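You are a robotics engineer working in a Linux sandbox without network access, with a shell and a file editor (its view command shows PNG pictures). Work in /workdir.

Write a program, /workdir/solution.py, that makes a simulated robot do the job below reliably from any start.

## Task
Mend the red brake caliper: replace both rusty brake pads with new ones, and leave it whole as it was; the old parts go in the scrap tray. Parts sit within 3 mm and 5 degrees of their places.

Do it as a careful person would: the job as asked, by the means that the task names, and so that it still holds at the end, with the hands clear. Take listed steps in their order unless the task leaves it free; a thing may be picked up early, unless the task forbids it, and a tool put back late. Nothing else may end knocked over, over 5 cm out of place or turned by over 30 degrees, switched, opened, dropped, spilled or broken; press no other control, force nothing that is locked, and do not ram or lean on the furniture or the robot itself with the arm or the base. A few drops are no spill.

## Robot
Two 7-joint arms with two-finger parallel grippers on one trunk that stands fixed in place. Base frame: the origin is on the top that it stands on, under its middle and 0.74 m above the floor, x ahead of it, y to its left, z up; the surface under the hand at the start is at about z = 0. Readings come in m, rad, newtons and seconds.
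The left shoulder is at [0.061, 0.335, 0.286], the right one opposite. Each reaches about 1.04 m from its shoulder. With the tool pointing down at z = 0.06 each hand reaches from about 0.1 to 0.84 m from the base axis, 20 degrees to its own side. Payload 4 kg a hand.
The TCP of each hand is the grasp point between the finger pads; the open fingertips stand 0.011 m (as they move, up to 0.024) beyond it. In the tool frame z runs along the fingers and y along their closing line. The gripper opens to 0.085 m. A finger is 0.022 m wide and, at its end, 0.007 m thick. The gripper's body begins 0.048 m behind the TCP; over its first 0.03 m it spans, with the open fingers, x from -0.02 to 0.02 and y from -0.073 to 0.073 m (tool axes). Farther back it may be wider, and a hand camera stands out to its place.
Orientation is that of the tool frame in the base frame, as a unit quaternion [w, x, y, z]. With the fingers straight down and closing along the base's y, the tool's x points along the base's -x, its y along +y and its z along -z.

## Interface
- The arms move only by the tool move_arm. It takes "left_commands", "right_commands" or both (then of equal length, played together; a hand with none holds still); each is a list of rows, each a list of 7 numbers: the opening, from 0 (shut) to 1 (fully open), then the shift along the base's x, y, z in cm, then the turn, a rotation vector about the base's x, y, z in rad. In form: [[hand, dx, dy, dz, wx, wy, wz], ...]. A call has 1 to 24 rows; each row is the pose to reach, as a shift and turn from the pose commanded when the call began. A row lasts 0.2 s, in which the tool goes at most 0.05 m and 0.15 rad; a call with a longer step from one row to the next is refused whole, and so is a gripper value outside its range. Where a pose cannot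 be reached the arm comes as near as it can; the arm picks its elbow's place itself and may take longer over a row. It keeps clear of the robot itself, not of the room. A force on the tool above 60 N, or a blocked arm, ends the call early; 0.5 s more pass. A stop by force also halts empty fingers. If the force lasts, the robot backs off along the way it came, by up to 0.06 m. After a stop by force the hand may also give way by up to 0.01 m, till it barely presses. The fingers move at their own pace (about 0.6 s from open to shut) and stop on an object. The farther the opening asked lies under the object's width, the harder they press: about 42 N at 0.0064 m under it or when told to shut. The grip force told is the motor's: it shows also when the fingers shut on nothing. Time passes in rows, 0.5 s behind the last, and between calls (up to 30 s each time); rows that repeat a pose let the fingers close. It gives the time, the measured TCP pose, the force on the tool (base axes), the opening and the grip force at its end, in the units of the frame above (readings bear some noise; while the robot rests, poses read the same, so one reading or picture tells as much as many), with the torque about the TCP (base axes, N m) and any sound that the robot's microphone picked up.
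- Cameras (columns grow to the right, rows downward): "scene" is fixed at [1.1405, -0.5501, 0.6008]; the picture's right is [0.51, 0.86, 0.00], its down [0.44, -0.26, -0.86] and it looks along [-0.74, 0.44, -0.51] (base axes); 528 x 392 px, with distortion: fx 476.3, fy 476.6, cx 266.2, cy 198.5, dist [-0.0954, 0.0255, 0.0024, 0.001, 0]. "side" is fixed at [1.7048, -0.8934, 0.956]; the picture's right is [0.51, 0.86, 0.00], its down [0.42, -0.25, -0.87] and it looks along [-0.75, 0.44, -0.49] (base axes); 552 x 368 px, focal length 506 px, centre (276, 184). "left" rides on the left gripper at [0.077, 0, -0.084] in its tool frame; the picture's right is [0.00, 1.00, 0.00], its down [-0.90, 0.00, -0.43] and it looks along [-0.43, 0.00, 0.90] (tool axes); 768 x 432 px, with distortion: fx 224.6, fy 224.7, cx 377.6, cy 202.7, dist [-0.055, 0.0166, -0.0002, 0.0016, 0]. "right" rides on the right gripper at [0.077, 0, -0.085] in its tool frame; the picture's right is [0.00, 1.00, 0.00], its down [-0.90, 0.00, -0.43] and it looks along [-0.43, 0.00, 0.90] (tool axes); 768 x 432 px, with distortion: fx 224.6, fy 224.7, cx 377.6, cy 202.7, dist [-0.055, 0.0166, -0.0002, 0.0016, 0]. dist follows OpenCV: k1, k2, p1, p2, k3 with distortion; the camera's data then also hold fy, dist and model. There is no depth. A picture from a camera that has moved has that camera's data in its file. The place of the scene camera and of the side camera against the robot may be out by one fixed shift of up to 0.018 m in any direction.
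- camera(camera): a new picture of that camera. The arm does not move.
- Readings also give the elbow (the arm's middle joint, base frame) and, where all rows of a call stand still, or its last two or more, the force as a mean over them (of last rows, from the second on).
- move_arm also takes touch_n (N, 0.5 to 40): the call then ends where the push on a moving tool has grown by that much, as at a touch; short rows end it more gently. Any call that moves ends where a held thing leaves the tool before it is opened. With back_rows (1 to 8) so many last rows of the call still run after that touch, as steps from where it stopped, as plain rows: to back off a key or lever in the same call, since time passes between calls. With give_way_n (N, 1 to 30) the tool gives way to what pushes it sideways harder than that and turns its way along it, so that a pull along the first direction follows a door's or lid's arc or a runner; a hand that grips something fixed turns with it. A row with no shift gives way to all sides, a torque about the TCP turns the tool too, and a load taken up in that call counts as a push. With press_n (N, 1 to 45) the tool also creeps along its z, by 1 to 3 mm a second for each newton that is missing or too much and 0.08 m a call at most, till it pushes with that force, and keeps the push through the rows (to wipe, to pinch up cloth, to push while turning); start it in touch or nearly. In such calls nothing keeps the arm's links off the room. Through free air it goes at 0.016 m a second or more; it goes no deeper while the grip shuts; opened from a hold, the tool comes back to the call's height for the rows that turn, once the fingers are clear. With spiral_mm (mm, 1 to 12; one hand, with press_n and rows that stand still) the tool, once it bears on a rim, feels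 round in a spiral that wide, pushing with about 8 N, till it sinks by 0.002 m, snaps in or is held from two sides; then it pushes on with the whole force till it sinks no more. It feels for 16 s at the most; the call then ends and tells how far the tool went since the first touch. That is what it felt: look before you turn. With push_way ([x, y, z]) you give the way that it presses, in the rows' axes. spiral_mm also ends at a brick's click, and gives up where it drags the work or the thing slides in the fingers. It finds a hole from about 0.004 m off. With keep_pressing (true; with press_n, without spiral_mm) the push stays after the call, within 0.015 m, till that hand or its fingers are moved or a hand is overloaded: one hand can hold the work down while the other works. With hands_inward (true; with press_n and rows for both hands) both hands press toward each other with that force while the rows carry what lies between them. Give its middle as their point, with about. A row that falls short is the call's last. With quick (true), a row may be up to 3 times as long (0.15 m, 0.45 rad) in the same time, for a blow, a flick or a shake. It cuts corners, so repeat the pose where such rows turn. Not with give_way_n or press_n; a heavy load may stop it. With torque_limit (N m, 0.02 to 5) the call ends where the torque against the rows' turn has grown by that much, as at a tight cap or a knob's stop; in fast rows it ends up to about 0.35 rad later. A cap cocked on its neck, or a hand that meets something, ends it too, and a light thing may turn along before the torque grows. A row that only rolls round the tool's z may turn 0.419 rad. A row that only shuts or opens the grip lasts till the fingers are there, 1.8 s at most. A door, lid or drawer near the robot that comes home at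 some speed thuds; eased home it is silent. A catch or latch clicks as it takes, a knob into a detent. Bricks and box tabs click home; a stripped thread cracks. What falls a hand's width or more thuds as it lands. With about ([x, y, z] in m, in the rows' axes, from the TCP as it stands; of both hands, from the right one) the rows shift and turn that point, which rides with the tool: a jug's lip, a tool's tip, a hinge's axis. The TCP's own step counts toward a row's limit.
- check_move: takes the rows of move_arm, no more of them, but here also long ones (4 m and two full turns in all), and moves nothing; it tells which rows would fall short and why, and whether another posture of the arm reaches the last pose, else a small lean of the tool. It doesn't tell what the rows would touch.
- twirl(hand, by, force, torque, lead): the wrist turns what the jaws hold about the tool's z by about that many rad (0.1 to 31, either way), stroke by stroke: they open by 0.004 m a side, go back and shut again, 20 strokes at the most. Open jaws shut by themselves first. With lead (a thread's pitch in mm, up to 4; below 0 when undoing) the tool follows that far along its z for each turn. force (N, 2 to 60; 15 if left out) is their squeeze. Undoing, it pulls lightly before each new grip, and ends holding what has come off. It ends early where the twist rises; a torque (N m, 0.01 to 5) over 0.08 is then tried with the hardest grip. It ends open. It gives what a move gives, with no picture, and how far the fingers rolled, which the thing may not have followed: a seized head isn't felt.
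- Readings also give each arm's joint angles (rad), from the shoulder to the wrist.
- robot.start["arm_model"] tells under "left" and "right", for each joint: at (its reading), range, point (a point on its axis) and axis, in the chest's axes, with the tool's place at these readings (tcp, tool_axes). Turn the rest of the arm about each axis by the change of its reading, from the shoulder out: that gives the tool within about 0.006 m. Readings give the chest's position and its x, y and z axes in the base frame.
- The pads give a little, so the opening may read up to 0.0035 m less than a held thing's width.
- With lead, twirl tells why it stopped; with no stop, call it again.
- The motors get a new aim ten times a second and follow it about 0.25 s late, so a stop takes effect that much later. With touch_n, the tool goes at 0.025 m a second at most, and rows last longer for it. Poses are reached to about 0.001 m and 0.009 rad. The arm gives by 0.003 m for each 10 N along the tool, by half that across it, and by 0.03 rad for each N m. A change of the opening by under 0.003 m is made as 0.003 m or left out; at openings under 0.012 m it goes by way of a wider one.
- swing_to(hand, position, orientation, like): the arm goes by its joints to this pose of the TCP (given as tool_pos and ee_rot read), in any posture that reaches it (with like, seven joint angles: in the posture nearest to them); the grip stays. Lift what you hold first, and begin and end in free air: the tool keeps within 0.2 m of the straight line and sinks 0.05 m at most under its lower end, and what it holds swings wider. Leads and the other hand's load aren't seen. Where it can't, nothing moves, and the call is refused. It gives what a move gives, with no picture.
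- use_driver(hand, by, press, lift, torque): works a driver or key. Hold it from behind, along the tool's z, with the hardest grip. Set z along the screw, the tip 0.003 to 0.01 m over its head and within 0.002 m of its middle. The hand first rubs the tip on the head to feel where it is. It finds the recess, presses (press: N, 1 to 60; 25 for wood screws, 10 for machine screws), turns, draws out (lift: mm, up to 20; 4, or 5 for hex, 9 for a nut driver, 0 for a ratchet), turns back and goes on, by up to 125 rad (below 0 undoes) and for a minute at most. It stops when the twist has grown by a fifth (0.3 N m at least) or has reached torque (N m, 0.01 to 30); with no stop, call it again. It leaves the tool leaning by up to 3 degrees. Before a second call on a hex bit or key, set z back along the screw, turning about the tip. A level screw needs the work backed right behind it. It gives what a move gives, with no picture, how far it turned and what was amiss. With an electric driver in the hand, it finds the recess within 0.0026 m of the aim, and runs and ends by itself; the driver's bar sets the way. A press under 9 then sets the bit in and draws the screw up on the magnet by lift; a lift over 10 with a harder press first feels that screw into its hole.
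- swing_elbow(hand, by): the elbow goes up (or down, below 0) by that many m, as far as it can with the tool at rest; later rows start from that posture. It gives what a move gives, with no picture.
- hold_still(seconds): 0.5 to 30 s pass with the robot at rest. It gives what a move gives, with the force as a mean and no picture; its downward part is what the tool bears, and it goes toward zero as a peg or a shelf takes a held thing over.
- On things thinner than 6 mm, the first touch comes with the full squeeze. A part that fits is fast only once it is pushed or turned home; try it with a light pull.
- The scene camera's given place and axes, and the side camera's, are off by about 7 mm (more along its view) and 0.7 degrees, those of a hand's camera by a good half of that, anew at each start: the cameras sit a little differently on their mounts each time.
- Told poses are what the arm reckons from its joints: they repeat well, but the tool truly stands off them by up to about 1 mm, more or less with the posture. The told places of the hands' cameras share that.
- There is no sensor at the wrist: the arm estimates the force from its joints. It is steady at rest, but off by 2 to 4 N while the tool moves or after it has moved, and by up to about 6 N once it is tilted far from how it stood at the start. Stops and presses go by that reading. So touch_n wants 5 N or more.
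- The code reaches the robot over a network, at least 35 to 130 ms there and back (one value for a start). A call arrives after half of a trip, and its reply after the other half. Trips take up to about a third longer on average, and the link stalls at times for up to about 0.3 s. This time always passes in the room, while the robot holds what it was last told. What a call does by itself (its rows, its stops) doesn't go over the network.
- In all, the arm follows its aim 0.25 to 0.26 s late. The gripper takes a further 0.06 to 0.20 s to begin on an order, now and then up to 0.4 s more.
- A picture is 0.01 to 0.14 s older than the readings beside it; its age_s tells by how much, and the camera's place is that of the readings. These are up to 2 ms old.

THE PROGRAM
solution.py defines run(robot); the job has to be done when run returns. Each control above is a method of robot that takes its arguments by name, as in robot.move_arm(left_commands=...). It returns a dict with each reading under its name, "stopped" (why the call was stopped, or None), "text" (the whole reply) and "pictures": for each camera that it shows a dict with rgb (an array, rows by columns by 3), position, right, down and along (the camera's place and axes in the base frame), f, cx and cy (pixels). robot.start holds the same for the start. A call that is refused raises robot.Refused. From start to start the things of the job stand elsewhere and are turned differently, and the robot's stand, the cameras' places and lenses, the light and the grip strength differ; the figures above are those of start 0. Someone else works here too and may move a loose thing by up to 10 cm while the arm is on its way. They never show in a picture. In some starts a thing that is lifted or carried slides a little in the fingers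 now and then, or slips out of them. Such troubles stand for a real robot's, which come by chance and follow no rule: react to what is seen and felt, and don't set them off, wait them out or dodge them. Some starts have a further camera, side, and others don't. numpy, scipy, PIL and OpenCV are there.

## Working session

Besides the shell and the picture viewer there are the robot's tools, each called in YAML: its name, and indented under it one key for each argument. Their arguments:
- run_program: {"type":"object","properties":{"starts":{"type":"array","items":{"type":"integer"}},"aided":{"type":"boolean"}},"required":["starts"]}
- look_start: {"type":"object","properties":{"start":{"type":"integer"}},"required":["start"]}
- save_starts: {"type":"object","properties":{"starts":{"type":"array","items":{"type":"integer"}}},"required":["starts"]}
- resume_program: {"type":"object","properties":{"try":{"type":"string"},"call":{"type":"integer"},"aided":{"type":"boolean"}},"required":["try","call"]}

Start 0 reads:
time_s: 0.0
left_tool_pos: [0.5379, 0.078, 0.2912]
left_ee_rot: [0.0, -0.001, 1.0, 0.0]
left_force: [0.0, 0.0, 0.0]
left_moment: [0.0, 0.0, 0.0]
left_width: 0.0851
left_finger_force: 0.0
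left_joint angles: [0.25, 0.62, -0.466, 1.107, 0.265, 1.471, 2.475]
left_elbow: [0.296, 0.2759, 0.6301]
right_tool_pos: [0.37, -0.2732, 0.3567]
right_ee_rot: [0.001, 0.0, 1.0, 0.001]
right_force: [0.0, 0.0, 0.0]
right_moment: [0.0, 0.0, 0.0]
right_width: 0.0851
right_finger_force: 0.2
right_joint angles: [2.04, -0.524, 1.243, 1.719, 0.494, 1.602, 2.314]
right_elbow: [0.1619, -0.509, 0.653]
chest position: [0.0001, 0.0, 0.2857]
chest axes: [[1.0, 0.0, 0.0], [0.0, 1.0, 0.0], [0.0, 0.0, 1.0]]
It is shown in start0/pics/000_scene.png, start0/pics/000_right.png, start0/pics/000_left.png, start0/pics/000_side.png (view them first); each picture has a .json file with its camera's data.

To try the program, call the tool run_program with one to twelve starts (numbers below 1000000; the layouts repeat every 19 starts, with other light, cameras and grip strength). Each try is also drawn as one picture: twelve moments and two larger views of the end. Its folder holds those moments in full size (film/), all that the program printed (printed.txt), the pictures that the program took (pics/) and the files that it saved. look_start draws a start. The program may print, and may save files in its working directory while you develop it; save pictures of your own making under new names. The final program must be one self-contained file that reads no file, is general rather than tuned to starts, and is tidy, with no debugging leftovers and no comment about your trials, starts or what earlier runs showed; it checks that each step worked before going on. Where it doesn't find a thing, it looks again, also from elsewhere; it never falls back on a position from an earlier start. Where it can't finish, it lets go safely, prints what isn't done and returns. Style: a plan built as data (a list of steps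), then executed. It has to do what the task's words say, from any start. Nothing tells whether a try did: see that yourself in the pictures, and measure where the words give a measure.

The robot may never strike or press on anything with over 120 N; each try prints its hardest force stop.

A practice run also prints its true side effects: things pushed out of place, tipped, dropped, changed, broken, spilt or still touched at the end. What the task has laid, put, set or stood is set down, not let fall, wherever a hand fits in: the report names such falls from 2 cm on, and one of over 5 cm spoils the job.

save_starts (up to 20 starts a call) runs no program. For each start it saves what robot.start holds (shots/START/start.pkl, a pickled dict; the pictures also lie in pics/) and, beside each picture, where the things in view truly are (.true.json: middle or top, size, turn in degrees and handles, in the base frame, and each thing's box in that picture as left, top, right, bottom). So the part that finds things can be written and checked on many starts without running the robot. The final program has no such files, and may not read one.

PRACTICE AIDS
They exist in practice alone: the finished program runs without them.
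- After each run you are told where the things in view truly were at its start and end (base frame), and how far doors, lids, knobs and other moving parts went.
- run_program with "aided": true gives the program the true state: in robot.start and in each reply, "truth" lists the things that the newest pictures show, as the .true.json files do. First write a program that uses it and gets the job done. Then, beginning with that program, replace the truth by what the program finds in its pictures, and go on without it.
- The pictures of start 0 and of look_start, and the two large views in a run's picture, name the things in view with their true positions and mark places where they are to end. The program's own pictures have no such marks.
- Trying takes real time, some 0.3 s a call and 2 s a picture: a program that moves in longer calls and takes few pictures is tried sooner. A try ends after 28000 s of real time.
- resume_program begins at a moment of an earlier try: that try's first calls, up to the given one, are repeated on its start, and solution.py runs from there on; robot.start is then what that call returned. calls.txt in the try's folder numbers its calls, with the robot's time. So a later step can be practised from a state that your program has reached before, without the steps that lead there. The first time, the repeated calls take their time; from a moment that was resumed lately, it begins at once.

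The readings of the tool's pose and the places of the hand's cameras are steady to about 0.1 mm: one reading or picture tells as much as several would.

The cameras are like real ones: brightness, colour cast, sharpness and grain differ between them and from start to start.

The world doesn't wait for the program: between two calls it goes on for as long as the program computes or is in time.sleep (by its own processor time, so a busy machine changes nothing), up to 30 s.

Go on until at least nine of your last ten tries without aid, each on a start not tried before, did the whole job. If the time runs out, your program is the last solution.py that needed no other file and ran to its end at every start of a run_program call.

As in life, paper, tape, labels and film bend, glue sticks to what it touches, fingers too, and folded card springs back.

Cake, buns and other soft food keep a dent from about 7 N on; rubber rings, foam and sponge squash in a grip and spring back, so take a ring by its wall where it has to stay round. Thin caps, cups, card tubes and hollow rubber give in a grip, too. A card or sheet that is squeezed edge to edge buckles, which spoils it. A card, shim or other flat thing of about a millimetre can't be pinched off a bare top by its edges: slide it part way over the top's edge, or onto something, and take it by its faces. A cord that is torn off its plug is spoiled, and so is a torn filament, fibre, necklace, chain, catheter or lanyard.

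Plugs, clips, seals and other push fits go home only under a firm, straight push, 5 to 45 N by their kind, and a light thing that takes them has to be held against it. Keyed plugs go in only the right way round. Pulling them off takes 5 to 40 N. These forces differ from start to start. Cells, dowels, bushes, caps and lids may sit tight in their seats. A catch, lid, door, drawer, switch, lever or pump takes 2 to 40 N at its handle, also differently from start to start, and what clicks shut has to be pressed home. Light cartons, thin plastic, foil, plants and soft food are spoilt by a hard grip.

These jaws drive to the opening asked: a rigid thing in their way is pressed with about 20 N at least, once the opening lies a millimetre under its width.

```bash
cd /workdir; ls -laR . | head -50; cat start0/pics/*.json; nproc; free -g; python3 -V
```

```text
.:
total 16
drwxr-xr-x  4 agent agent 4096 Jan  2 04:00 .
drwxr-xr-x 22 root  root  4096 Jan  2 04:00 ..
drwxr-xr-x  2 agent agent 4096 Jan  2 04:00 pics
drwxr-xr-x  3 agent agent 4096 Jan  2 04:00 start0

./pics:
total 8
drwxr-xr-x 2 agent agent 4096 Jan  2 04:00 .
drwxr-xr-x 4 agent agent 4096 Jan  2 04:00 ..

./start0:
total 12
drwxr-xr-x 3 agent agent 4096 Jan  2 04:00 .
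drwxr-xr-x 4 agent agent 4096 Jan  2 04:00 ..
drwxr-xr-x 2 agent agent 4096 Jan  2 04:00 pics

./start0/pics:
total 1652
drwxr-xr-x 2 agent agent   4096 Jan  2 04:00 .
drwxr-xr-x 3 agent agent   4096 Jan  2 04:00 ..
-rw-r--r-- 1 agent agent    273 Jan  1  1970 000_left.json
-rw-r--r-- 1 agent agent 490267 Jan  1  1970 000_left.png
-rw-r--r-- 1 agent agent    275 Jan  1  1970 000_right.json
-rw-r--r-- 1 agent agent 456294 Jan  1  1970 000_right.png
-rw-r--r-- 1 agent agent    273 Jan  1  1970 000_scene.json
-rw-r--r-- 1 agent agent 368856 Jan  1  1970 000_scene.png
-rw-r--r-- 1 agent agent    197 Jan  1  1970 000_side.json
-rw-r--r-- 1 agent agent 342185 Jan  1  1970 000_side.png
{"position": [0.4616, 0.0774, 0.376], "right": [-0.0015, 1.0, -0.0005], "down": [0.9025, 0.0014, 0.4307], "along": [0.4307, 0.0003, -0.9025], "f": 224.6, "cx": 377.6, "cy": 202.7, "fy": 224.7, "dist": [-0.055, 0.0166, -0.0002, 0.0016, 0], "model": "radial", "age_s": 0.035}{"position": [0.2938, -0.2731, 0.4417], "right": [-0.0011, 1.0, -0.0003], "down": [0.9019, 0.0011, 0.4321], "along": [0.4321, 0.0002, -0.9019], "f": 224.6, "cx": 377.6, "cy": 202.7, "fy": 224.7, "dist": [-0.055, 0.0166, -0.0002, 0.0016, 0], "model": "radial", "age_s": 0.027}{"position": [1.1405, -0.5501, 0.6008], "right": [0.5128, 0.8585, 0.0], "down": [0.4408, -0.2633, -0.8581], "along": [-0.7367, 0.44, -0.5134], "f": 476.3, "cx": 266.2, "cy": 198.5, "fy": 476.6, "dist": [-0.0954, 0.0255, 0.0024, 0.001, 0], "model": "radial", "age_s": 0.117}{"position": [1.7048, -0.8934, 0.956], "right": [0.5089, 0.8608, 0.0], "down": [0.4249, -0.2512, -0.8697], "along": [-0.7487, 0.4426, -0.4935], "f": 505.5, "cx": 276.0, "cy": 184.0, "age_s": 0.099}2
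               total        used        free      shared  buff/cache   available
Mem:               3           0           3           0           0           3
Swap:              0           0           0
Python 3.13.15
```

View /workdir/start0/pics/000_scene.png

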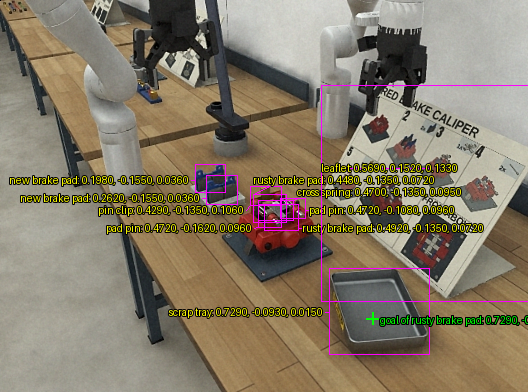

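View /workdir/start0/pics/000_right.png

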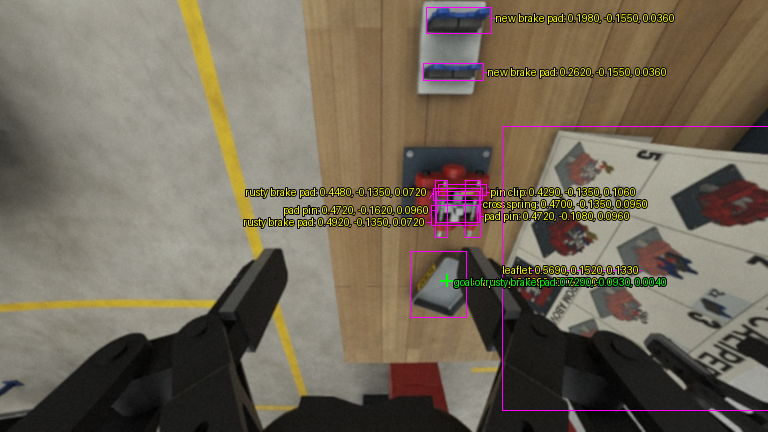

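View /workdir/start0/pics/000_left.png

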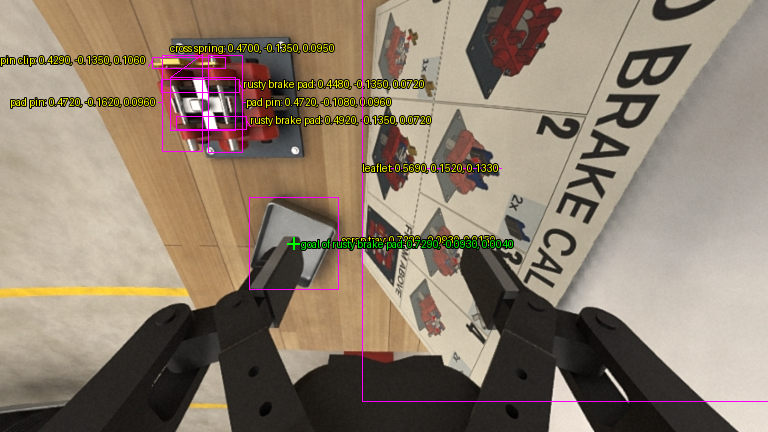

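View /workdir/start0/pics/000_side.png

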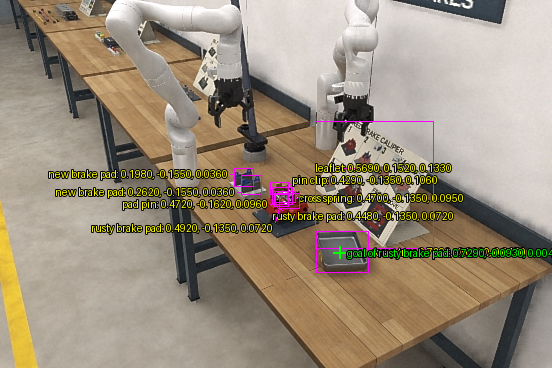

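save_starts:
  starts: [0,1,2,3,4,5,6,7,8,9,10,11,12,13,14,15,16,17,18]

```text
shots/0: start.pkl, pics/000_scene.true.json, pics/000_right.true.json, pics/000_left.true.json, pics/000_side.true.json
shots/1: start.pkl, pics/000_scene.true.json, pics/000_right.true.json, pics/000_left.true.json, pics/000_side.true.json
shots/2: start.pkl, pics/000_scene.true.json, pics/000_right.true.json, pics/000_left.true.json, pics/000_side.true.json
shots/3: start.pkl, pics/000_scene.true.json, pics/000_right.true.json, pics/000_left.true.json, pics/000_side.true.json
shots/4: start.pkl, pics/000_scene.true.json, pics/000_right.true.json, pics/000_left.true.json, pics/000_side.true.json
shots/5: start.pkl, pics/000_scene.true.json, pics/000_right.true.json, pics/000_left.true.json, pics/000_side.true.json
shots/6: start.pkl, pics/000_scene.true.json, pics/000_right.true.json, pics/000_left.true.json, pics/000_side.true.json
shots/7: start.pkl, pics/000_scene.true.json, pics/000_right.true.json, pics/000_left.true.json, pics/000_side.true.json
shots/8: start.pkl, pics/000_scene.true.json, pics/000_right.true.json, pics/000_left.true.json, pics/000_side.true.json
shots/9: start.pkl, pics/000_scene.true.json, pics/000_right.true.json, pics/000_left.true.json, pics/000_side.true.json
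shots/10: start.pkl, pics/000_scene.true.json, pics/000_right.true.json, pics/000_left.true.json, pics/000_side.true.json
shots/11: start.pkl, pics/000_scene.true.json, pics/000_right.true.json, pics/000_left.true.json, pics/000_side.true.json
shots/12: start.pkl, pics/000_scene.true.json, pics/000_right.true.json, pics/000_left.true.json, pics/000_side.true.json
shots/13: start.pkl, pics/000_scene.true.json, pics/000_right.true.json, pics/000_left.true.json, pics/000_side.true.json
shots/14: start.pkl, pics/000_scene.true.json, pics/000_right.true.json, pics/000_left.true.json, pics/000_side.true.json
shots/15: start.pkl, pics/000_scene.true.json, pics/000_right.true.json, pics/000_left.true.json, pics/000_side.true.json
shots/16: start.pkl, pics/000_scene.true.json, pics/000_right.true.json, pics/000_left.true.json, pics/000_side.true.json
shots/17: start.pkl, pics/000_scene.true.json, pics/000_right.true.json, pics/000_left.true.json, pics/000_side.true.json
shots/18: start.pkl, pics/000_scene.true.json, pics/000_right.true.json, pics/000_left.true.json, pics/000_side.true.json
```

```bash
cd /workdir; ls -R shots/0; cat shots/0/pics/000_scene.true.json; echo; python3 -c "
import pickle
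d=pickle.load(open('shots/0/start.pkl','rb'))
for k,v in d.items():
    if k=='pictures':
        for c,p in v.items(): print(c,{a:(b if a!='rgb' else b.shape) for a,b in p.items()})
    else: print(k,repr(v))
"
```

```text
shots/0:
pics
start.pkl

shots/0/pics:
000_left.json
000_left.png
000_left.true.json
000_right.json
000_right.png
000_right.true.json
000_scene.json
000_scene.png
000_scene.true.json
000_side.json
000_side.png
000_side.true.json
{"time_s": 0.0, "things": [{"name": "new brake pad", "centre": [0.198, -0.155, 0.036], "size": [0.015, 0.076, 0.065], "yaw": 0.0, "tilt": 0, "foot_top_z": [0.004, 0.069], "box": [195, 164, 225, 192]}, {"name": "new brake pad", "centre": [0.262, -0.155, 0.036], "size": [0.015, 0.076, 0.065], "yaw": 0.0, "tilt": 0, "foot_top_z": [0.004, 0.069], "box": [206, 175, 237, 204]}, {"name": "cross spring", "centre": [0.47, -0.135, 0.095], "size": [0.057, 0.071, 0.023], "yaw": 0.0, "tilt": 0, "foot_top_z": [0.084, 0.107], "box": [258, 200, 293, 220]}, {"name": "pad pin", "centre": [0.472, -0.162, 0.096], "size": [0.011, 0.011, 0.104], "yaw": -92.0, "tilt": 90, "foot_top_z": [0.09, 0.101], "box": [258, 204, 281, 227]}, {"name": "pad pin", "centre": [0.472, -0.108, 0.096], "size": [0.011, 0.011, 0.104], "yaw": -92.0, "tilt": 90, "foot_top_z": [0.09, 0.101], "box": [280, 198, 305, 218]}, {"name": "pin clip", "centre": [0.429, -0.135, 0.106], "size": [0.006, 0.072, 0.034], "yaw": 0.0, "tilt": 0, "foot_top_z": [0.089, 0.123], "box": [250, 186, 281, 205]}, {"name": "rusty brake pad", "centre": [0.448, -0.135, 0.072], "size": [0.008, 0.076, 0.065], "yaw": 0.0, "tilt": 0, "foot_top_z": [0.04, 0.105], "box": [253, 194, 286, 222]}, {"name": "rusty brake pad", "centre": [0.492, -0.135, 0.072], "size": [0.008, 0.076, 0.065], "yaw": 180.0, "tilt": 0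, "foot_top_z": [0.04, 0.105], "box": [264, 204, 298, 230]}, {"name": "scrap", "top": [0.729, -0.093, 0.004], "size": [0.164, 0.124], "yaw": -26.0}, {"name": "leaflet", "centre": [0.569, 0.152, 0.133], "size": [0.42, 0.193, 0.265], "yaw": -4.0, "tilt": 0, "foot_top_z": [0.0, 0.265], "box": [321, 85, 538, 301]}, {"name": "scrap tray", "centre": [0.729, -0.093, 0.015], "size": [0.17, 0.13, 0.03], "yaw": -26.0, "tilt": 0, "foot_top_z": [0.0, 0.03], "box": [329, 268, 429, 354]}]}
stopped None
text 'time_s: 0.0\nleft_tool_pos: [0.5379, 0.078, 0.2912]\nleft_ee_rot: [0.0, -0.001, 1.0, 0.0]\nleft_force: [0.0, 0.0, 0.0]\nleft_moment: [0.0, 0.0, 0.0]\nleft_width: 0.0851\nleft_finger_force: 0.0\nleft_joint angles: [0.25, 0.62, -0.466, 1.107, 0.265, 1.471, 2.475]\nleft_elbow: [0.296, 0.2759, 0.6301]\nright_tool_pos: [0.37, -0.2732, 0.3567]\nright_ee_rot: [0.001, 0.0, 1.0, 0.001]\nright_force: [0.0, 0.0, 0.0]\nright_moment: [0.0, 0.0, 0.0]\nright_width: 0.0851\nright_finger_force: 0.2\nright_joint angles: [2.04, -0.524, 1.243, 1.719, 0.494, 1.602, 2.314]\nright_elbow: [0.1619, -0.509, 0.653]\nchest position: [0.0001, 0.0, 0.2857]\nchest axes: [[1.0, 0.0, 0.0], [0.0, 1.0, 0.0], [0.0, 0.0, 1.0]]'
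time_s 0.0
left_tool_pos [0.5379, 0.078, 0.2912]
left_ee_rot [0.0, -0.001, 1.0, 0.0]
left_force [0.0, 0.0, 0.0]
left_moment [0.0, 0.0, 0.0]
left_width 0.0851
left_finger_force 0.0
left_joint angles [0.25, 0.62, -0.466, 1.107, 0.265, 1.471, 2.475]
left_elbow [0.296, 0.2759, 0.6301]
right_tool_pos [0.37, -0.2732, 0.3567]
right_ee_rot [0.001, 0.0, 1.0, 0.001]
right_force [0.0, 0.0, 0.0]
right_moment [0.0, 0.0, 0.0]
right_width 0.0851
right_finger_force 0.2
right_joint angles [2.04, -0.524, 1.243, 1.719, 0.494, 1.602, 2.314]
right_elbow [0.1619, -0.509, 0.653]
chest position [0.0001, 0.0, 0.2857]
chest axes [[1.0, 0.0, 0.0], [0.0, 1.0, 0.0], [0.0, 0.0, 1.0]]
scene {'position': array([ 1.1405, -0.5501,  0.6008]), 'right': array([0.5128, 0.8585, 0.    ]), 'down': array([ 0.4408, -0.2633, -0.8581]), 'along': array([-0.7367,  0.44  , -0.5134]), 'f': 476.3, 'cx': 266.2, 'cy': 198.5, 'fy': 476.6, 'dist': array([-0.0954,  0.0255,  0.0024,  0.001 ,  0.    ]), 'model': 'radial', 'age_s': 0.117, 'rgb': (392, 528, 3)}
right {'position': array([ 0.2938, -0.2731,  0.4417]), 'right': array([-1.1e-03,  1.0e+00, -3.0e-04]), 'down': array([0.9019, 0.0011, 0.4321]), 'along': array([ 4.321e-01,  2.000e-04, -9.019e-01]), 'f': 224.6, 'cx': 377.6, 'cy': 202.7, 'fy': 224.7, 'dist': array([-0.055 ,  0.0166, -0.0002,  0.0016,  0.    ]), 'model': 'radial', 'age_s': 0.027, 'rgb': (432, 768, 3)}
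left {'position': array([0.4616, 0.0774, 0.376 ]), 'right': array([-1.5e-03,  1.0e+00, -5.0e-04]), 'down': array([0.9025, 0.0014, 0.4307]), 'along': array([ 4.307e-01,  3.000e-04, -9.025e-01]), 'f': 224.6, 'cx': 377.6, 'cy': 202.7, 'fy': 224.7, 'dist': array([-0.055 ,  0.0166, -0.0002,  0.0016,  0.    ]), 'model': 'radial', 'age_s': 0.035, 'rgb': (432, 768, 3)}
side {'position': array([ 1.7048, -0.8934,  0.956 ]), 'right': array([0.5089, 0.8608, 0.    ]), 'down': array([ 0.4249, -0.2512, -0.8697]), 'along': array([-0.7487,  0.4426, -0.4935]), 'f': 505.5, 'cx': 276.0, 'cy': 184.0, 'age_s': 0.099, 'rgb': (368, 552, 3)}
arm_model {'left': {'at': [0.24906, 0.61872, -0.4667, 1.10741, 0.26581, 1.47166, 2.47505], 'range': [[-3.05433, 3.05433], [-2.19911, 2.19911], [-3.05433, 3.05433], [0.03491, 2.53073], [-3.05433, 3.05433], [-2.04204, 2.04204], [-3.05433, 3.05433]], 'point': [[0.06, 0.33, -0.1283], [0.0613, 0.3352, 0.0], [0.1812, 0.3113, 0.1714], [0.2958, 0.2763, 0.3444], [0.4552, 0.1433, 0.3254], [0.538, 0.0781, 0.3149], [0.5379, 0.078, 0.1474]], 'axis': [[0.0, 0.0, -1.0], [0.2465, 0.9691, 0.0], [0.5622, -0.143, 0.8146], [0.5753, 0.7752, -0.261], [0.7827, -0.6144, -0.0993], [0.6175, 0.7866, 0.0004], [0.0, 0.0005, -1.0]], 'slides': [False, False, False, False, False, False, False], 'tcp': [0.5379, 0.0781, 0.0054], 'tool_axes': [[-1.0, -0.0011, 0.0], [-0.0011, 1.0, 0.0005], [0.0, 0.0005, -1.0]]}, 'right': {'at': [2.04046, -0.52412, 1.24198, 1.71897, 0.49375, 1.60134, 2.31396], 'range': [[-3.05433, 3.05433], [-2.19911, 2.19911], [-3.05433, 3.05433], [0.03491, 2.53073], [-3.05433, 3.05433], [-2.04204, 2.04204], [-3.05433, 3.05433]], 'point': [[0.06, -0.33, -0.1283], [0.0648, -0.3276, 0.0], [0.1181, -0.4186, 0.1822], [0.1616, -0.5087, 0.3673], [0.2983, -0.3516, 0.377], [0.3698, -0.2735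, 0.3804], [0.3698, -0.2732, 0.2129]], 'axis': [[0.0, 0.0, 1.0], [-0.8917, -0.4526, 0.0], [-0.2265, 0.4462, -0.8658], [-0.6587, 0.5846, 0.4736], [-0.6762, -0.7361, -0.0319], [-0.7364, 0.6765, -0.0001], [-0.001, -0.0009, 1.0]], 'slides': [False, False, False, False, False, False, False], 'tcp': [0.37, -0.2731, 0.0709], 'tool_axes': [[-1.0, -0.0002, -0.001], [-0.0002, 1.0, 0.0009], [0.001, 0.0009, -1.0]]}}
```

```bash
cd /workdir; python3 -c "
import json,pickle,glob
for s in range(19):
    d=pickle.load(open(f'shots/{s}/start.pkl','rb'))
    print('==',s,list(d['pictures']),d['left_tool_pos'],d['right_tool_pos'],d['chest position'],d['pictures']['scene']['position'])
    seen=set()
    for f in sorted(glob.glob(f'shots/{s}/pics/*.true.json')):
        for t in json.load(open(f))['things']:
            k=(t['name'],tuple(t.get('centre',t.get('top'))))
            if k in seen: continue
            seen.add(k)
            print('   ',t['name'],k[1],t['size'],t['yaw'],t.get('tilt'))
"
python3 -c "
from PIL import Image
import pickle
ims=[]
W=Image.new('RGB',(528*4,392*5))
for s in range(19):
    d=pickle.load(open(f'shots/{s}/start.pkl','rb'))
    W.paste(Image.fromarray(d['pictures']['scene']['rgb']).resize((528,392)),(528*(s%4),392*(s//4)))
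W.save('/tmp/all.png')
"
```

```text
== 0 ['scene', 'right', 'left', 'side'] [0.5379, 0.078, 0.2912] [0.37, -0.2732, 0.3567] [0.0001, 0.0, 0.2857] [ 1.1405 -0.5501  0.6008]
    new brake pad (0.198, -0.155, 0.036) [0.015, 0.076, 0.065] 0.0 0
    new brake pad (0.262, -0.155, 0.036) [0.015, 0.076, 0.065] 0.0 0
    cross spring (0.47, -0.135, 0.095) [0.057, 0.071, 0.023] 0.0 0
    pad pin (0.472, -0.162, 0.096) [0.011, 0.011, 0.104] -92.0 90
    pad pin (0.472, -0.108, 0.096) [0.011, 0.011, 0.104] -92.0 90
    pin clip (0.429, -0.135, 0.106) [0.006, 0.072, 0.034] 0.0 0
    rusty brake pad (0.448, -0.135, 0.072) [0.008, 0.076, 0.065] 0.0 0
    rusty brake pad (0.492, -0.135, 0.072) [0.008, 0.076, 0.065] 180.0 0
    scrap (0.729, -0.093, 0.004) [0.164, 0.124] -26.0 None
    leaflet (0.569, 0.152, 0.133) [0.42, 0.193, 0.265] -4.0 0
    scrap tray (0.729, -0.093, 0.015) [0.17, 0.13, 0.03] -26.0 0
== 1 ['scene', 'right', 'left', 'side'] [0.4585, -0.0312, 0.3795] [0.4304, -0.4561, 0.2985] [0.0001, -0.0001, 0.2857] [ 0.2416 -0.8102  0.7273]
    new brake pad (0.145, 0.202, 0.036) [0.015, 0.076, 0.065] -90.0 0
    new brake pad (0.145, 0.138, 0.036) [0.015, 0.076, 0.065] -90.0 0
    cross spring (0.165, -0.07, 0.095) [0.057, 0.071, 0.023] -90.0 0
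    pad pin (0.138, -0.072, 0.096) [0.011, 0.011, 0.104] 178.0 90
    pad pin (0.192, -0.072, 0.096) [0.011, 0.011, 0.104] 178.0 90
    pin clip (0.165, -0.029, 0.106) [0.006, 0.072, 0.034] -90.0 0
    rusty brake pad (0.165, -0.048, 0.072) [0.008, 0.076, 0.065] -90.0 0
    rusty brake pad (0.165, -0.092, 0.072) [0.008, 0.076, 0.065] 90.0 0
    scrap (0.224, -0.352, 0.004) [0.164, 0.124] -105.0 None
    leaflet (0.43, 0.022, 0.133) [0.42, 0.193, 0.265] -89.0 0
    scrap tray (0.224, -0.352, 0.015) [0.17, 0.13, 0.03] -105.0 0
== 2 ['scene', 'right', 'left', 'side'] [0.367, 0.0818, 0.3347] [0.357, -0.2902, 0.3881] [0.0001, -0.0001, 0.2858] [ 0.9422 -0.5944  0.7481]
    new brake pad (0.198, -0.155, 0.036) [0.015, 0.076, 0.065] 0.0 0
    new brake pad (0.262, -0.155, 0.036) [0.015, 0.076, 0.065] 0.0 0
    cross spring (0.47, -0.135, 0.095) [0.057, 0.071, 0.023] 0.0 0
    pad pin (0.472, -0.162, 0.096) [0.011, 0.011, 0.104] -92.0 90
    pad pin (0.472, -0.108, 0.096) [0.011, 0.011, 0.104] -92.0 90
    pin clip (0.429, -0.135, 0.106) [0.006, 0.072, 0.034] 0.0 0
    rusty brake pad (0.448, -0.135, 0.072) [0.008, 0.076, 0.065] 0.0 0
    rusty brake pad (0.492, -0.135, 0.072) [0.008, 0.076, 0.065] 180.0 0
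    scrap (0.692, -0.103, 0.004) [0.164, 0.124] 31.0 None
    leaflet (0.515, 0.155, 0.133) [0.42, 0.193, 0.265] -9.0 0
== 3 ['scene', 'right', 'left', 'side'] [0.4533, 0.077, 0.3398] [0.3747, -0.2662, 0.3532] [-0.0, -0.0002, 0.2859] [ 1.1642 -0.7094  0.985 ]
    new brake pad (0.198, -0.155, 0.036) [0.015, 0.076, 0.065] 0.0 0
    new brake pad (0.262, -0.155, 0.036) [0.015, 0.076, 0.065] 0.0 0
    cross spring (0.47, -0.135, 0.095) [0.057, 0.071, 0.023] 0.0 0
    pad pin (0.472, -0.162, 0.096) [0.011, 0.011, 0.104] -92.0 90
    pad pin (0.472, -0.108, 0.096) [0.011, 0.011, 0.104] -92.0 90
    pin clip (0.429, -0.135, 0.106) [0.006, 0.072, 0.034] 0.0 0
    rusty brake pad (0.448, -0.135, 0.072) [0.008, 0.076, 0.065] 0.0 0
    rusty brake pad (0.492, -0.135, 0.072) [0.008, 0.076, 0.065] 180.0 0
    scrap (0.68, -0.135, 0.004) [0.164, 0.124] -20.0 None
    leaflet (0.415, 0.112, 0.133) [0.42, 0.193, 0.265] -11.0 0
== 4 ['scene', 'right', 'left', 'side'] [0.4604, 0.008, 0.3926] [0.4414, -0.3178, 0.2883] [-0.0001, 0.0001, 0.2858] [ 1.3857 -0.3447  0.9019]
    new brake pad (0.198, -0.155, 0.036) [0.015, 0.076, 0.065] 0.0 0
    new brake pad (0.262, -0.155, 0.036) [0.015, 0.076, 0.065] 0.0 0
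    cross spring (0.47, -0.135, 0.095) [0.057, 0.071, 0.023] 0.0 0
    pad pin (0.472, -0.162, 0.096) [0.011, 0.011, 0.104] -92.0 90
    pad pin (0.472, -0.108, 0.096) [0.011, 0.011, 0.104] -92.0 90
    pin clip (0.429, -0.135, 0.106) [0.006, 0.072, 0.034] 0.0 0
    rusty brake pad (0.448, -0.135, 0.072) [0.008, 0.076, 0.065] 0.0 0
    rusty brake pad (0.492, -0.135, 0.072) [0.008, 0.076, 0.065] 180.0 0
    scrap (0.699, -0.152, 0.004) [0.164, 0.124] 28.0 None
    leaflet (0.419, 0.154, 0.133) [0.42, 0.193, 0.265] 17.0 0
    scrap tray (0.699, -0.152, 0.015) [0.17, 0.13, 0.03] 28.0 0
== 5 ['scene', 'right', 'left', 'side'] [0.4591, 0.0209, 0.3784] [0.4069, -0.3608, 0.2902] [-0.0, -0.0, 0.2859] [ 0.987  -0.5919  0.7468]
    new brake pad (0.198, -0.155, 0.036) [0.015, 0.076, 0.065] 0.0 0
    new brake pad (0.262, -0.155, 0.036) [0.015, 0.076, 0.065] 0.0 0
    cross spring (0.47, -0.135, 0.095) [0.057, 0.071, 0.023] 0.0 0
    pad pin (0.472, -0.162, 0.096) [0.011, 0.011, 0.104] -92.0 90
    pad pin (0.472, -0.108, 0.096) [0.011, 0.011, 0.104] -92.0 90
    pin clip (0.429, -0.135, 0.106) [0.006, 0.072, 0.034] 0.0 0
    rusty brake pad (0.448, -0.135, 0.072) [0.008, 0.076, 0.065] 0.0 0
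    rusty brake pad (0.492, -0.135, 0.072) [0.008, 0.076, 0.065] 180.0 0
    scrap (0.727, -0.183, 0.004) [0.164, 0.124] 33.0 None
    leaflet (0.47, 0.13, 0.133) [0.42, 0.193, 0.265] -8.0 0
== 6 ['scene', 'right', 'left', 'side'] [0.4484, 0.3067, 0.2959] [0.4518, -0.0858, 0.3351] [-0.0002, 0.0, 0.286] [0.0256 0.2888 0.8525]
    new brake pad (0.802, 0.155, 0.036) [0.015, 0.076, 0.065] 180.0 0
    new brake pad (0.738, 0.155, 0.036) [0.015, 0.076, 0.065] 180.0 0
    cross spring (0.53, 0.135, 0.095) [0.057, 0.071, 0.023] 180.0 0
    pad pin (0.528, 0.162, 0.096) [0.011, 0.011, 0.104] 88.0 90
    pad pin (0.528, 0.108, 0.096) [0.011, 0.011, 0.104] 88.0 90
    pin clip (0.571, 0.135, 0.106) [0.006, 0.072, 0.034] 180.0 0
    rusty brake pad (0.552, 0.135, 0.072) [0.008, 0.076, 0.065] 180.0 0
    rusty brake pad (0.508, 0.135, 0.072) [0.008, 0.076, 0.065] 0.0 0
    scrap (0.256, 0.244, 0.004) [0.164, 0.124] -162.0 None
    leaflet (0.57, -0.138, 0.133) [0.42, 0.193, 0.265] -169.0 0
    scrap tray (0.256, 0.244, 0.015) [0.17, 0.13, 0.03] -162.0 0
== 7 ['scene', 'right', 'left', 'side'] [0.3677, 0.0762, 0.334] [0.4292, -0.3338, 0.312] [-0.0001, 0.0001, 0.2858] [ 1.0551 -0.5134  0.7383]
    new brake pad (0.198, -0.155, 0.036) [0.015, 0.076, 0.065] 0.0 0
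    new brake pad (0.262, -0.155, 0.036) [0.015, 0.076, 0.065] 0.0 0
    cross spring (0.47, -0.135, 0.095) [0.057, 0.071, 0.023] 0.0 0
    pad pin (0.472, -0.162, 0.096) [0.011, 0.011, 0.104] -92.0 90
    pad pin (0.472, -0.108, 0.096) [0.011, 0.011, 0.104] -92.0 90
    pin clip (0.429, -0.135, 0.106) [0.006, 0.072, 0.034] 0.0 0
    rusty brake pad (0.448, -0.135, 0.072) [0.008, 0.076, 0.065] 0.0 0
    rusty brake pad (0.492, -0.135, 0.072) [0.008, 0.076, 0.065] 180.0 0
    scrap (0.785, -0.157, 0.004) [0.164, 0.124] -2.0 None
    leaflet (0.521, 0.155, 0.133) [0.42, 0.193, 0.265] 6.0 0
== 8 ['scene', 'right', 'left', 'side'] [0.3616, 0.2842, 0.3544] [0.3743, -0.0385, 0.3105] [-0.0001, -0.0001, 0.2859] [0.843  0.5095 0.8245]
    new brake pad (0.802, 0.155, 0.036) [0.015, 0.076, 0.065] 180.0 0
    new brake pad (0.738, 0.155, 0.036) [0.015, 0.076, 0.065] 180.0 0
    cross spring (0.53, 0.135, 0.095) [0.057, 0.071, 0.023] 180.0 0
    pad pin (0.528, 0.162, 0.096) [0.011, 0.011, 0.104] 88.0 90
    pad pin (0.528, 0.108, 0.096) [0.011, 0.011, 0.104] 88.0 90
    pin clip (0.571, 0.135, 0.106) [0.006, 0.072, 0.034] 180.0 0
    rusty brake pad (0.552, 0.135, 0.072) [0.008, 0.076, 0.065] 180.0 0
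    rusty brake pad (0.508, 0.135, 0.072) [0.008, 0.076, 0.065] 0.0 0
    scrap (0.292, 0.253, 0.004) [0.164, 0.124] -170.0 None
    leaflet (0.605, -0.166, 0.133) [0.42, 0.193, 0.265] -166.0 0
    scrap tray (0.292, 0.253, 0.015) [0.17, 0.13, 0.03] -170.0 0
== 9 ['scene', 'right', 'left', 'side'] [0.4452, 0.3123, 0.2899] [0.3757, -0.0175, 0.3833] [-0.0001, -0.0001, 0.2856] [0.0207 0.3551 0.8591]
    new brake pad (0.802, 0.155, 0.036) [0.015, 0.076, 0.065] 180.0 0
    new brake pad (0.738, 0.155, 0.036) [0.015, 0.076, 0.065] 180.0 0
    cross spring (0.53, 0.135, 0.095) [0.057, 0.071, 0.023] 180.0 0
    pad pin (0.528, 0.162, 0.096) [0.011, 0.011, 0.104] 88.0 90
    pad pin (0.528, 0.108, 0.096) [0.011, 0.011, 0.104] 88.0 90
    pin clip (0.571, 0.135, 0.106) [0.006, 0.072, 0.034] 180.0 0
    rusty brake pad (0.552, 0.135, 0.072) [0.008, 0.076, 0.065] 180.0 0
    rusty brake pad (0.508, 0.135, 0.072) [0.008, 0.076, 0.065] 0.0 0
    scrap (0.227, 0.252, 0.004) [0.164, 0.124] 170.0 None
    scrap tray (0.227, 0.252, 0.015) [0.17, 0.13, 0.03] 170.0 0
    leaflet (0.63, -0.085, 0.133) [0.42, 0.193, 0.265] -164.0 0
== 10 ['scene', 'right', 'left', 'side'] [0.458, 0.0401, 0.3839] [0.4135, -0.3523, 0.3265] [-0.0001, 0.0002, 0.2857] [ 1.1426 -0.5523  0.6146]
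    new brake pad (0.198, -0.155, 0.036) [0.015, 0.076, 0.065] 0.0 0
    new brake pad (0.262, -0.155, 0.036) [0.015, 0.076, 0.065] 0.0 0
    cross spring (0.47, -0.135, 0.095) [0.057, 0.071, 0.023] 0.0 0
    pad pin (0.472, -0.162, 0.096) [0.011, 0.011, 0.104] -92.0 90
    pad pin (0.472, -0.108, 0.096) [0.011, 0.011, 0.104] -92.0 90
    pin clip (0.429, -0.135, 0.106) [0.006, 0.072, 0.034] 0.0 0
    rusty brake pad (0.448, -0.135, 0.072) [0.008, 0.076, 0.065] 0.0 0
    rusty brake pad (0.492, -0.135, 0.072) [0.008, 0.076, 0.065] 180.0 0
    scrap (0.751, -0.118, 0.004) [0.164, 0.124] -13.0 None
    leaflet (0.423, 0.123, 0.133) [0.42, 0.193, 0.265] -5.0 0
== 11 ['scene', 'right', 'left', 'side'] [0.4571, 0.0492, 0.3921] [0.3478, -0.3005, 0.3683] [0.0, 0.0001, 0.286] [ 0.915  -0.4406  0.8563]
    new brake pad (0.198, -0.155, 0.036) [0.015, 0.076, 0.065] 0.0 0
    new brake pad (0.262, -0.155, 0.036) [0.015, 0.076, 0.065] 0.0 0
    cross spring (0.47, -0.135, 0.095) [0.057, 0.071, 0.023] 0.0 0
    pad pin (0.472, -0.162, 0.096) [0.011, 0.011, 0.104] -92.0 90
    pad pin (0.472, -0.108, 0.096) [0.011, 0.011, 0.104] -92.0 90
    pin clip (0.429, -0.135, 0.106) [0.006, 0.072, 0.034] 0.0 0
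    rusty brake pad (0.448, -0.135, 0.072) [0.008, 0.076, 0.065] 0.0 0
    rusty brake pad (0.492, -0.135, 0.072) [0.008, 0.076, 0.065] 180.0 0
    scrap (0.748, -0.127, 0.004) [0.164, 0.124] -6.0 None
    leaflet (0.352, 0.15, 0.133) [0.42, 0.193, 0.265] 12.0 0
== 12 ['scene', 'right', 'left', 'side'] [0.4515, 0.3032, 0.3325] [0.4479, -0.1029, 0.3045] [-0.0, 0.0, 0.2858] [0.9292 0.3965 0.8879]
    new brake pad (0.802, 0.155, 0.036) [0.015, 0.076, 0.065] 180.0 0
    new brake pad (0.738, 0.155, 0.036) [0.015, 0.076, 0.065] 180.0 0
    cross spring (0.53, 0.135, 0.095) [0.057, 0.071, 0.023] 180.0 0
    pad pin (0.528, 0.162, 0.096) [0.011, 0.011, 0.104] 88.0 90
    pad pin (0.528, 0.108, 0.096) [0.011, 0.011, 0.104] 88.0 90
    pin clip (0.571, 0.135, 0.106) [0.006, 0.072, 0.034] 180.0 0
    rusty brake pad (0.552, 0.135, 0.072) [0.008, 0.076, 0.065] 180.0 0
    rusty brake pad (0.508, 0.135, 0.072) [0.008, 0.076, 0.065] 0.0 0
    scrap (0.258, 0.23, 0.004) [0.164, 0.124] -176.0 None
    leaflet (0.556, -0.139, 0.133) [0.42, 0.193, 0.265] 177.0 0
    scrap tray (0.258, 0.23, 0.015) [0.17, 0.13, 0.03] -176.0 0
== 13 ['scene', 'right', 'left', 'side'] [0.4522, 0.0815, 0.3225] [0.3594, -0.2872, 0.3424] [0.0, 0.0001, 0.2858] [ 0.9791 -0.3908  0.8543]
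    new brake pad (0.198, -0.155, 0.036) [0.015, 0.076, 0.065] 0.0 0
    new brake pad (0.262, -0.155, 0.036) [0.015, 0.076, 0.065] 0.0 0
    cross spring (0.47, -0.135, 0.095) [0.057, 0.071, 0.023] 0.0 0
    pad pin (0.472, -0.162, 0.096) [0.011, 0.011, 0.104] -92.0 90
    pad pin (0.472, -0.108, 0.096) [0.011, 0.011, 0.104] -92.0 90
    pin clip (0.429, -0.135, 0.106) [0.006, 0.072, 0.034] 0.0 0
    rusty brake pad (0.448, -0.135, 0.072) [0.008, 0.076, 0.065] 0.0 0
    rusty brake pad (0.492, -0.135, 0.072) [0.008, 0.076, 0.065] 180.0 0
    scrap (0.738, -0.131, 0.004) [0.164, 0.124] -14.0 None
    leaflet (0.474, 0.102, 0.133) [0.42, 0.193, 0.265] 1.0 0
== 14 ['scene', 'right', 'left', 'side'] [0.3691, 0.0728, 0.3303] [0.381, -0.387, 0.3299] [-0.0001, -0.0001, 0.2858] [ 0.9511 -0.6159  0.7008]
    new brake pad (0.198, -0.155, 0.036) [0.015, 0.076, 0.065] 0.0 0
    new brake pad (0.262, -0.155, 0.036) [0.015, 0.076, 0.065] 0.0 0
    cross spring (0.47, -0.135, 0.095) [0.057, 0.071, 0.023] 0.0 0
    pad pin (0.472, -0.162, 0.096) [0.011, 0.011, 0.104] -92.0 90
    pad pin (0.472, -0.108, 0.096) [0.011, 0.011, 0.104] -92.0 90
    pin clip (0.429, -0.135, 0.106) [0.006, 0.072, 0.034] 0.0 0
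    rusty brake pad (0.448, -0.135, 0.072) [0.008, 0.076, 0.065] 0.0 0
    rusty brake pad (0.492, -0.135, 0.072) [0.008, 0.076, 0.065] 180.0 0
    scrap (0.678, -0.209, 0.004) [0.164, 0.124] -26.0 None
    leaflet (0.4, 0.131, 0.133) [0.42, 0.193, 0.265] -1.0 0
== 15 ['scene', 'right', 'left', 'side'] [0.4589, 0.0338, 0.392] [0.4423, -0.451, 0.3502] [0.0001, 0.0, 0.2861] [-0.2129  0.3151  0.8385]
    new brake pad (0.145, 0.202, 0.036) [0.015, 0.076, 0.065] -90.0 0
    new brake pad (0.145, 0.138, 0.036) [0.015, 0.076, 0.065] -90.0 0
    cross spring (0.165, -0.07, 0.095) [0.057, 0.071, 0.023] -90.0 0
    pad pin (0.138, -0.072, 0.096) [0.011, 0.011, 0.104] 178.0 90
    pad pin (0.192, -0.072, 0.096) [0.011, 0.011, 0.104] 178.0 90
    pin clip (0.165, -0.029, 0.106) [0.006, 0.072, 0.034] -90.0 0
    rusty brake pad (0.165, -0.048, 0.072) [0.008, 0.076, 0.065] -90.0 0
    rusty brake pad (0.165, -0.092, 0.072) [0.008, 0.076, 0.065] 90.0 0
    scrap (0.22, -0.335, 0.004) [0.164, 0.124] -69.0 None
    leaflet (0.418, 0.055, 0.133) [0.42, 0.193, 0.265] -69.0 0
    scrap tray (0.22, -0.335, 0.015) [0.17, 0.13, 0.03] -69.0 0
== 16 ['scene', 'right', 'left', 'side'] [0.3599, 0.2866, 0.3542] [0.3756, -0.0244, 0.3081] [0.0, -0.0, 0.2857] [-0.1484  0.1344  0.654 ]
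    new brake pad (0.802, 0.155, 0.036) [0.015, 0.076, 0.065] 180.0 0
    new brake pad (0.738, 0.155, 0.036) [0.015, 0.076, 0.065] 180.0 0
    cross spring (0.53, 0.135, 0.095) [0.057, 0.071, 0.023] 180.0 0
    pad pin (0.528, 0.162, 0.096) [0.011, 0.011, 0.104] 88.0 90
    pad pin (0.528, 0.108, 0.096) [0.011, 0.011, 0.104] 88.0 90
    pin clip (0.571, 0.135, 0.106) [0.006, 0.072, 0.034] 180.0 0
    rusty brake pad (0.552, 0.135, 0.072) [0.008, 0.076, 0.065] 180.0 0
    rusty brake pad (0.508, 0.135, 0.072) [0.008, 0.076, 0.065] 0.0 0
    scrap (0.308, 0.218, 0.004) [0.164, 0.124] -164.0 None
    leaflet (0.453, -0.174, 0.133) [0.42, 0.193, 0.265] -168.0 0
    scrap tray (0.308, 0.218, 0.015) [0.17, 0.13, 0.03] -164.0 0
== 17 ['scene', 'right', 'left', 'side'] [0.4596, 0.0173, 0.3924] [0.3705, -0.2726, 0.333] [0.0001, 0.0001, 0.2859] [ 0.9792 -0.3692  0.8064]
    new brake pad (0.198, -0.155, 0.036) [0.015, 0.076, 0.065] 0.0 0
    new brake pad (0.262, -0.155, 0.036) [0.015, 0.076, 0.065] 0.0 0
    cross spring (0.47, -0.135, 0.095) [0.057, 0.071, 0.023] 0.0 0
    pad pin (0.472, -0.162, 0.096) [0.011, 0.011, 0.104] -92.0 90
    pad pin (0.472, -0.108, 0.096) [0.011, 0.011, 0.104] -92.0 90
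    pin clip (0.429, -0.135, 0.106) [0.006, 0.072, 0.034] 0.0 0
    rusty brake pad (0.448, -0.135, 0.072) [0.008, 0.076, 0.065] 0.0 0
    rusty brake pad (0.492, -0.135, 0.072) [0.008, 0.076, 0.065] 180.0 0
    scrap (0.686, -0.244, 0.004) [0.164, 0.124] -10.0 None
    leaflet (0.566, 0.148, 0.133) [0.42, 0.193, 0.265] 16.0 0
== 18 ['scene', 'right', 'left', 'side'] [0.4089, 0.3586, 0.3051] [0.3731, -0.0492, 0.3488] [0.0001, 0.0001, 0.2859] [0.9377 0.701  1.1205]
    new brake pad (0.802, 0.155, 0.036) [0.015, 0.076, 0.065] 180.0 0
    new brake pad (0.738, 0.155, 0.036) [0.015, 0.076, 0.065] 180.0 0
    cross spring (0.53, 0.135, 0.095) [0.057, 0.071, 0.023] 180.0 0
    pad pin (0.528, 0.162, 0.096) [0.011, 0.011, 0.104] 88.0 90
    pad pin (0.528, 0.108, 0.096) [0.011, 0.011, 0.104] 88.0 90
    pin clip (0.571, 0.135, 0.106) [0.006, 0.072, 0.034] 180.0 0
    rusty brake pad (0.552, 0.135, 0.072) [0.008, 0.076, 0.065] 180.0 0
    rusty brake pad (0.508, 0.135, 0.072) [0.008, 0.076, 0.065] 0.0 0
    scrap (0.256, 0.256, 0.004) [0.164, 0.124] -154.0 None
    leaflet (0.452, -0.143, 0.133) [0.42, 0.193, 0.265] -169.0 0
    scrap tray (0.256, 0.256, 0.015) [0.17, 0.13, 0.03] -154.0 0
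```

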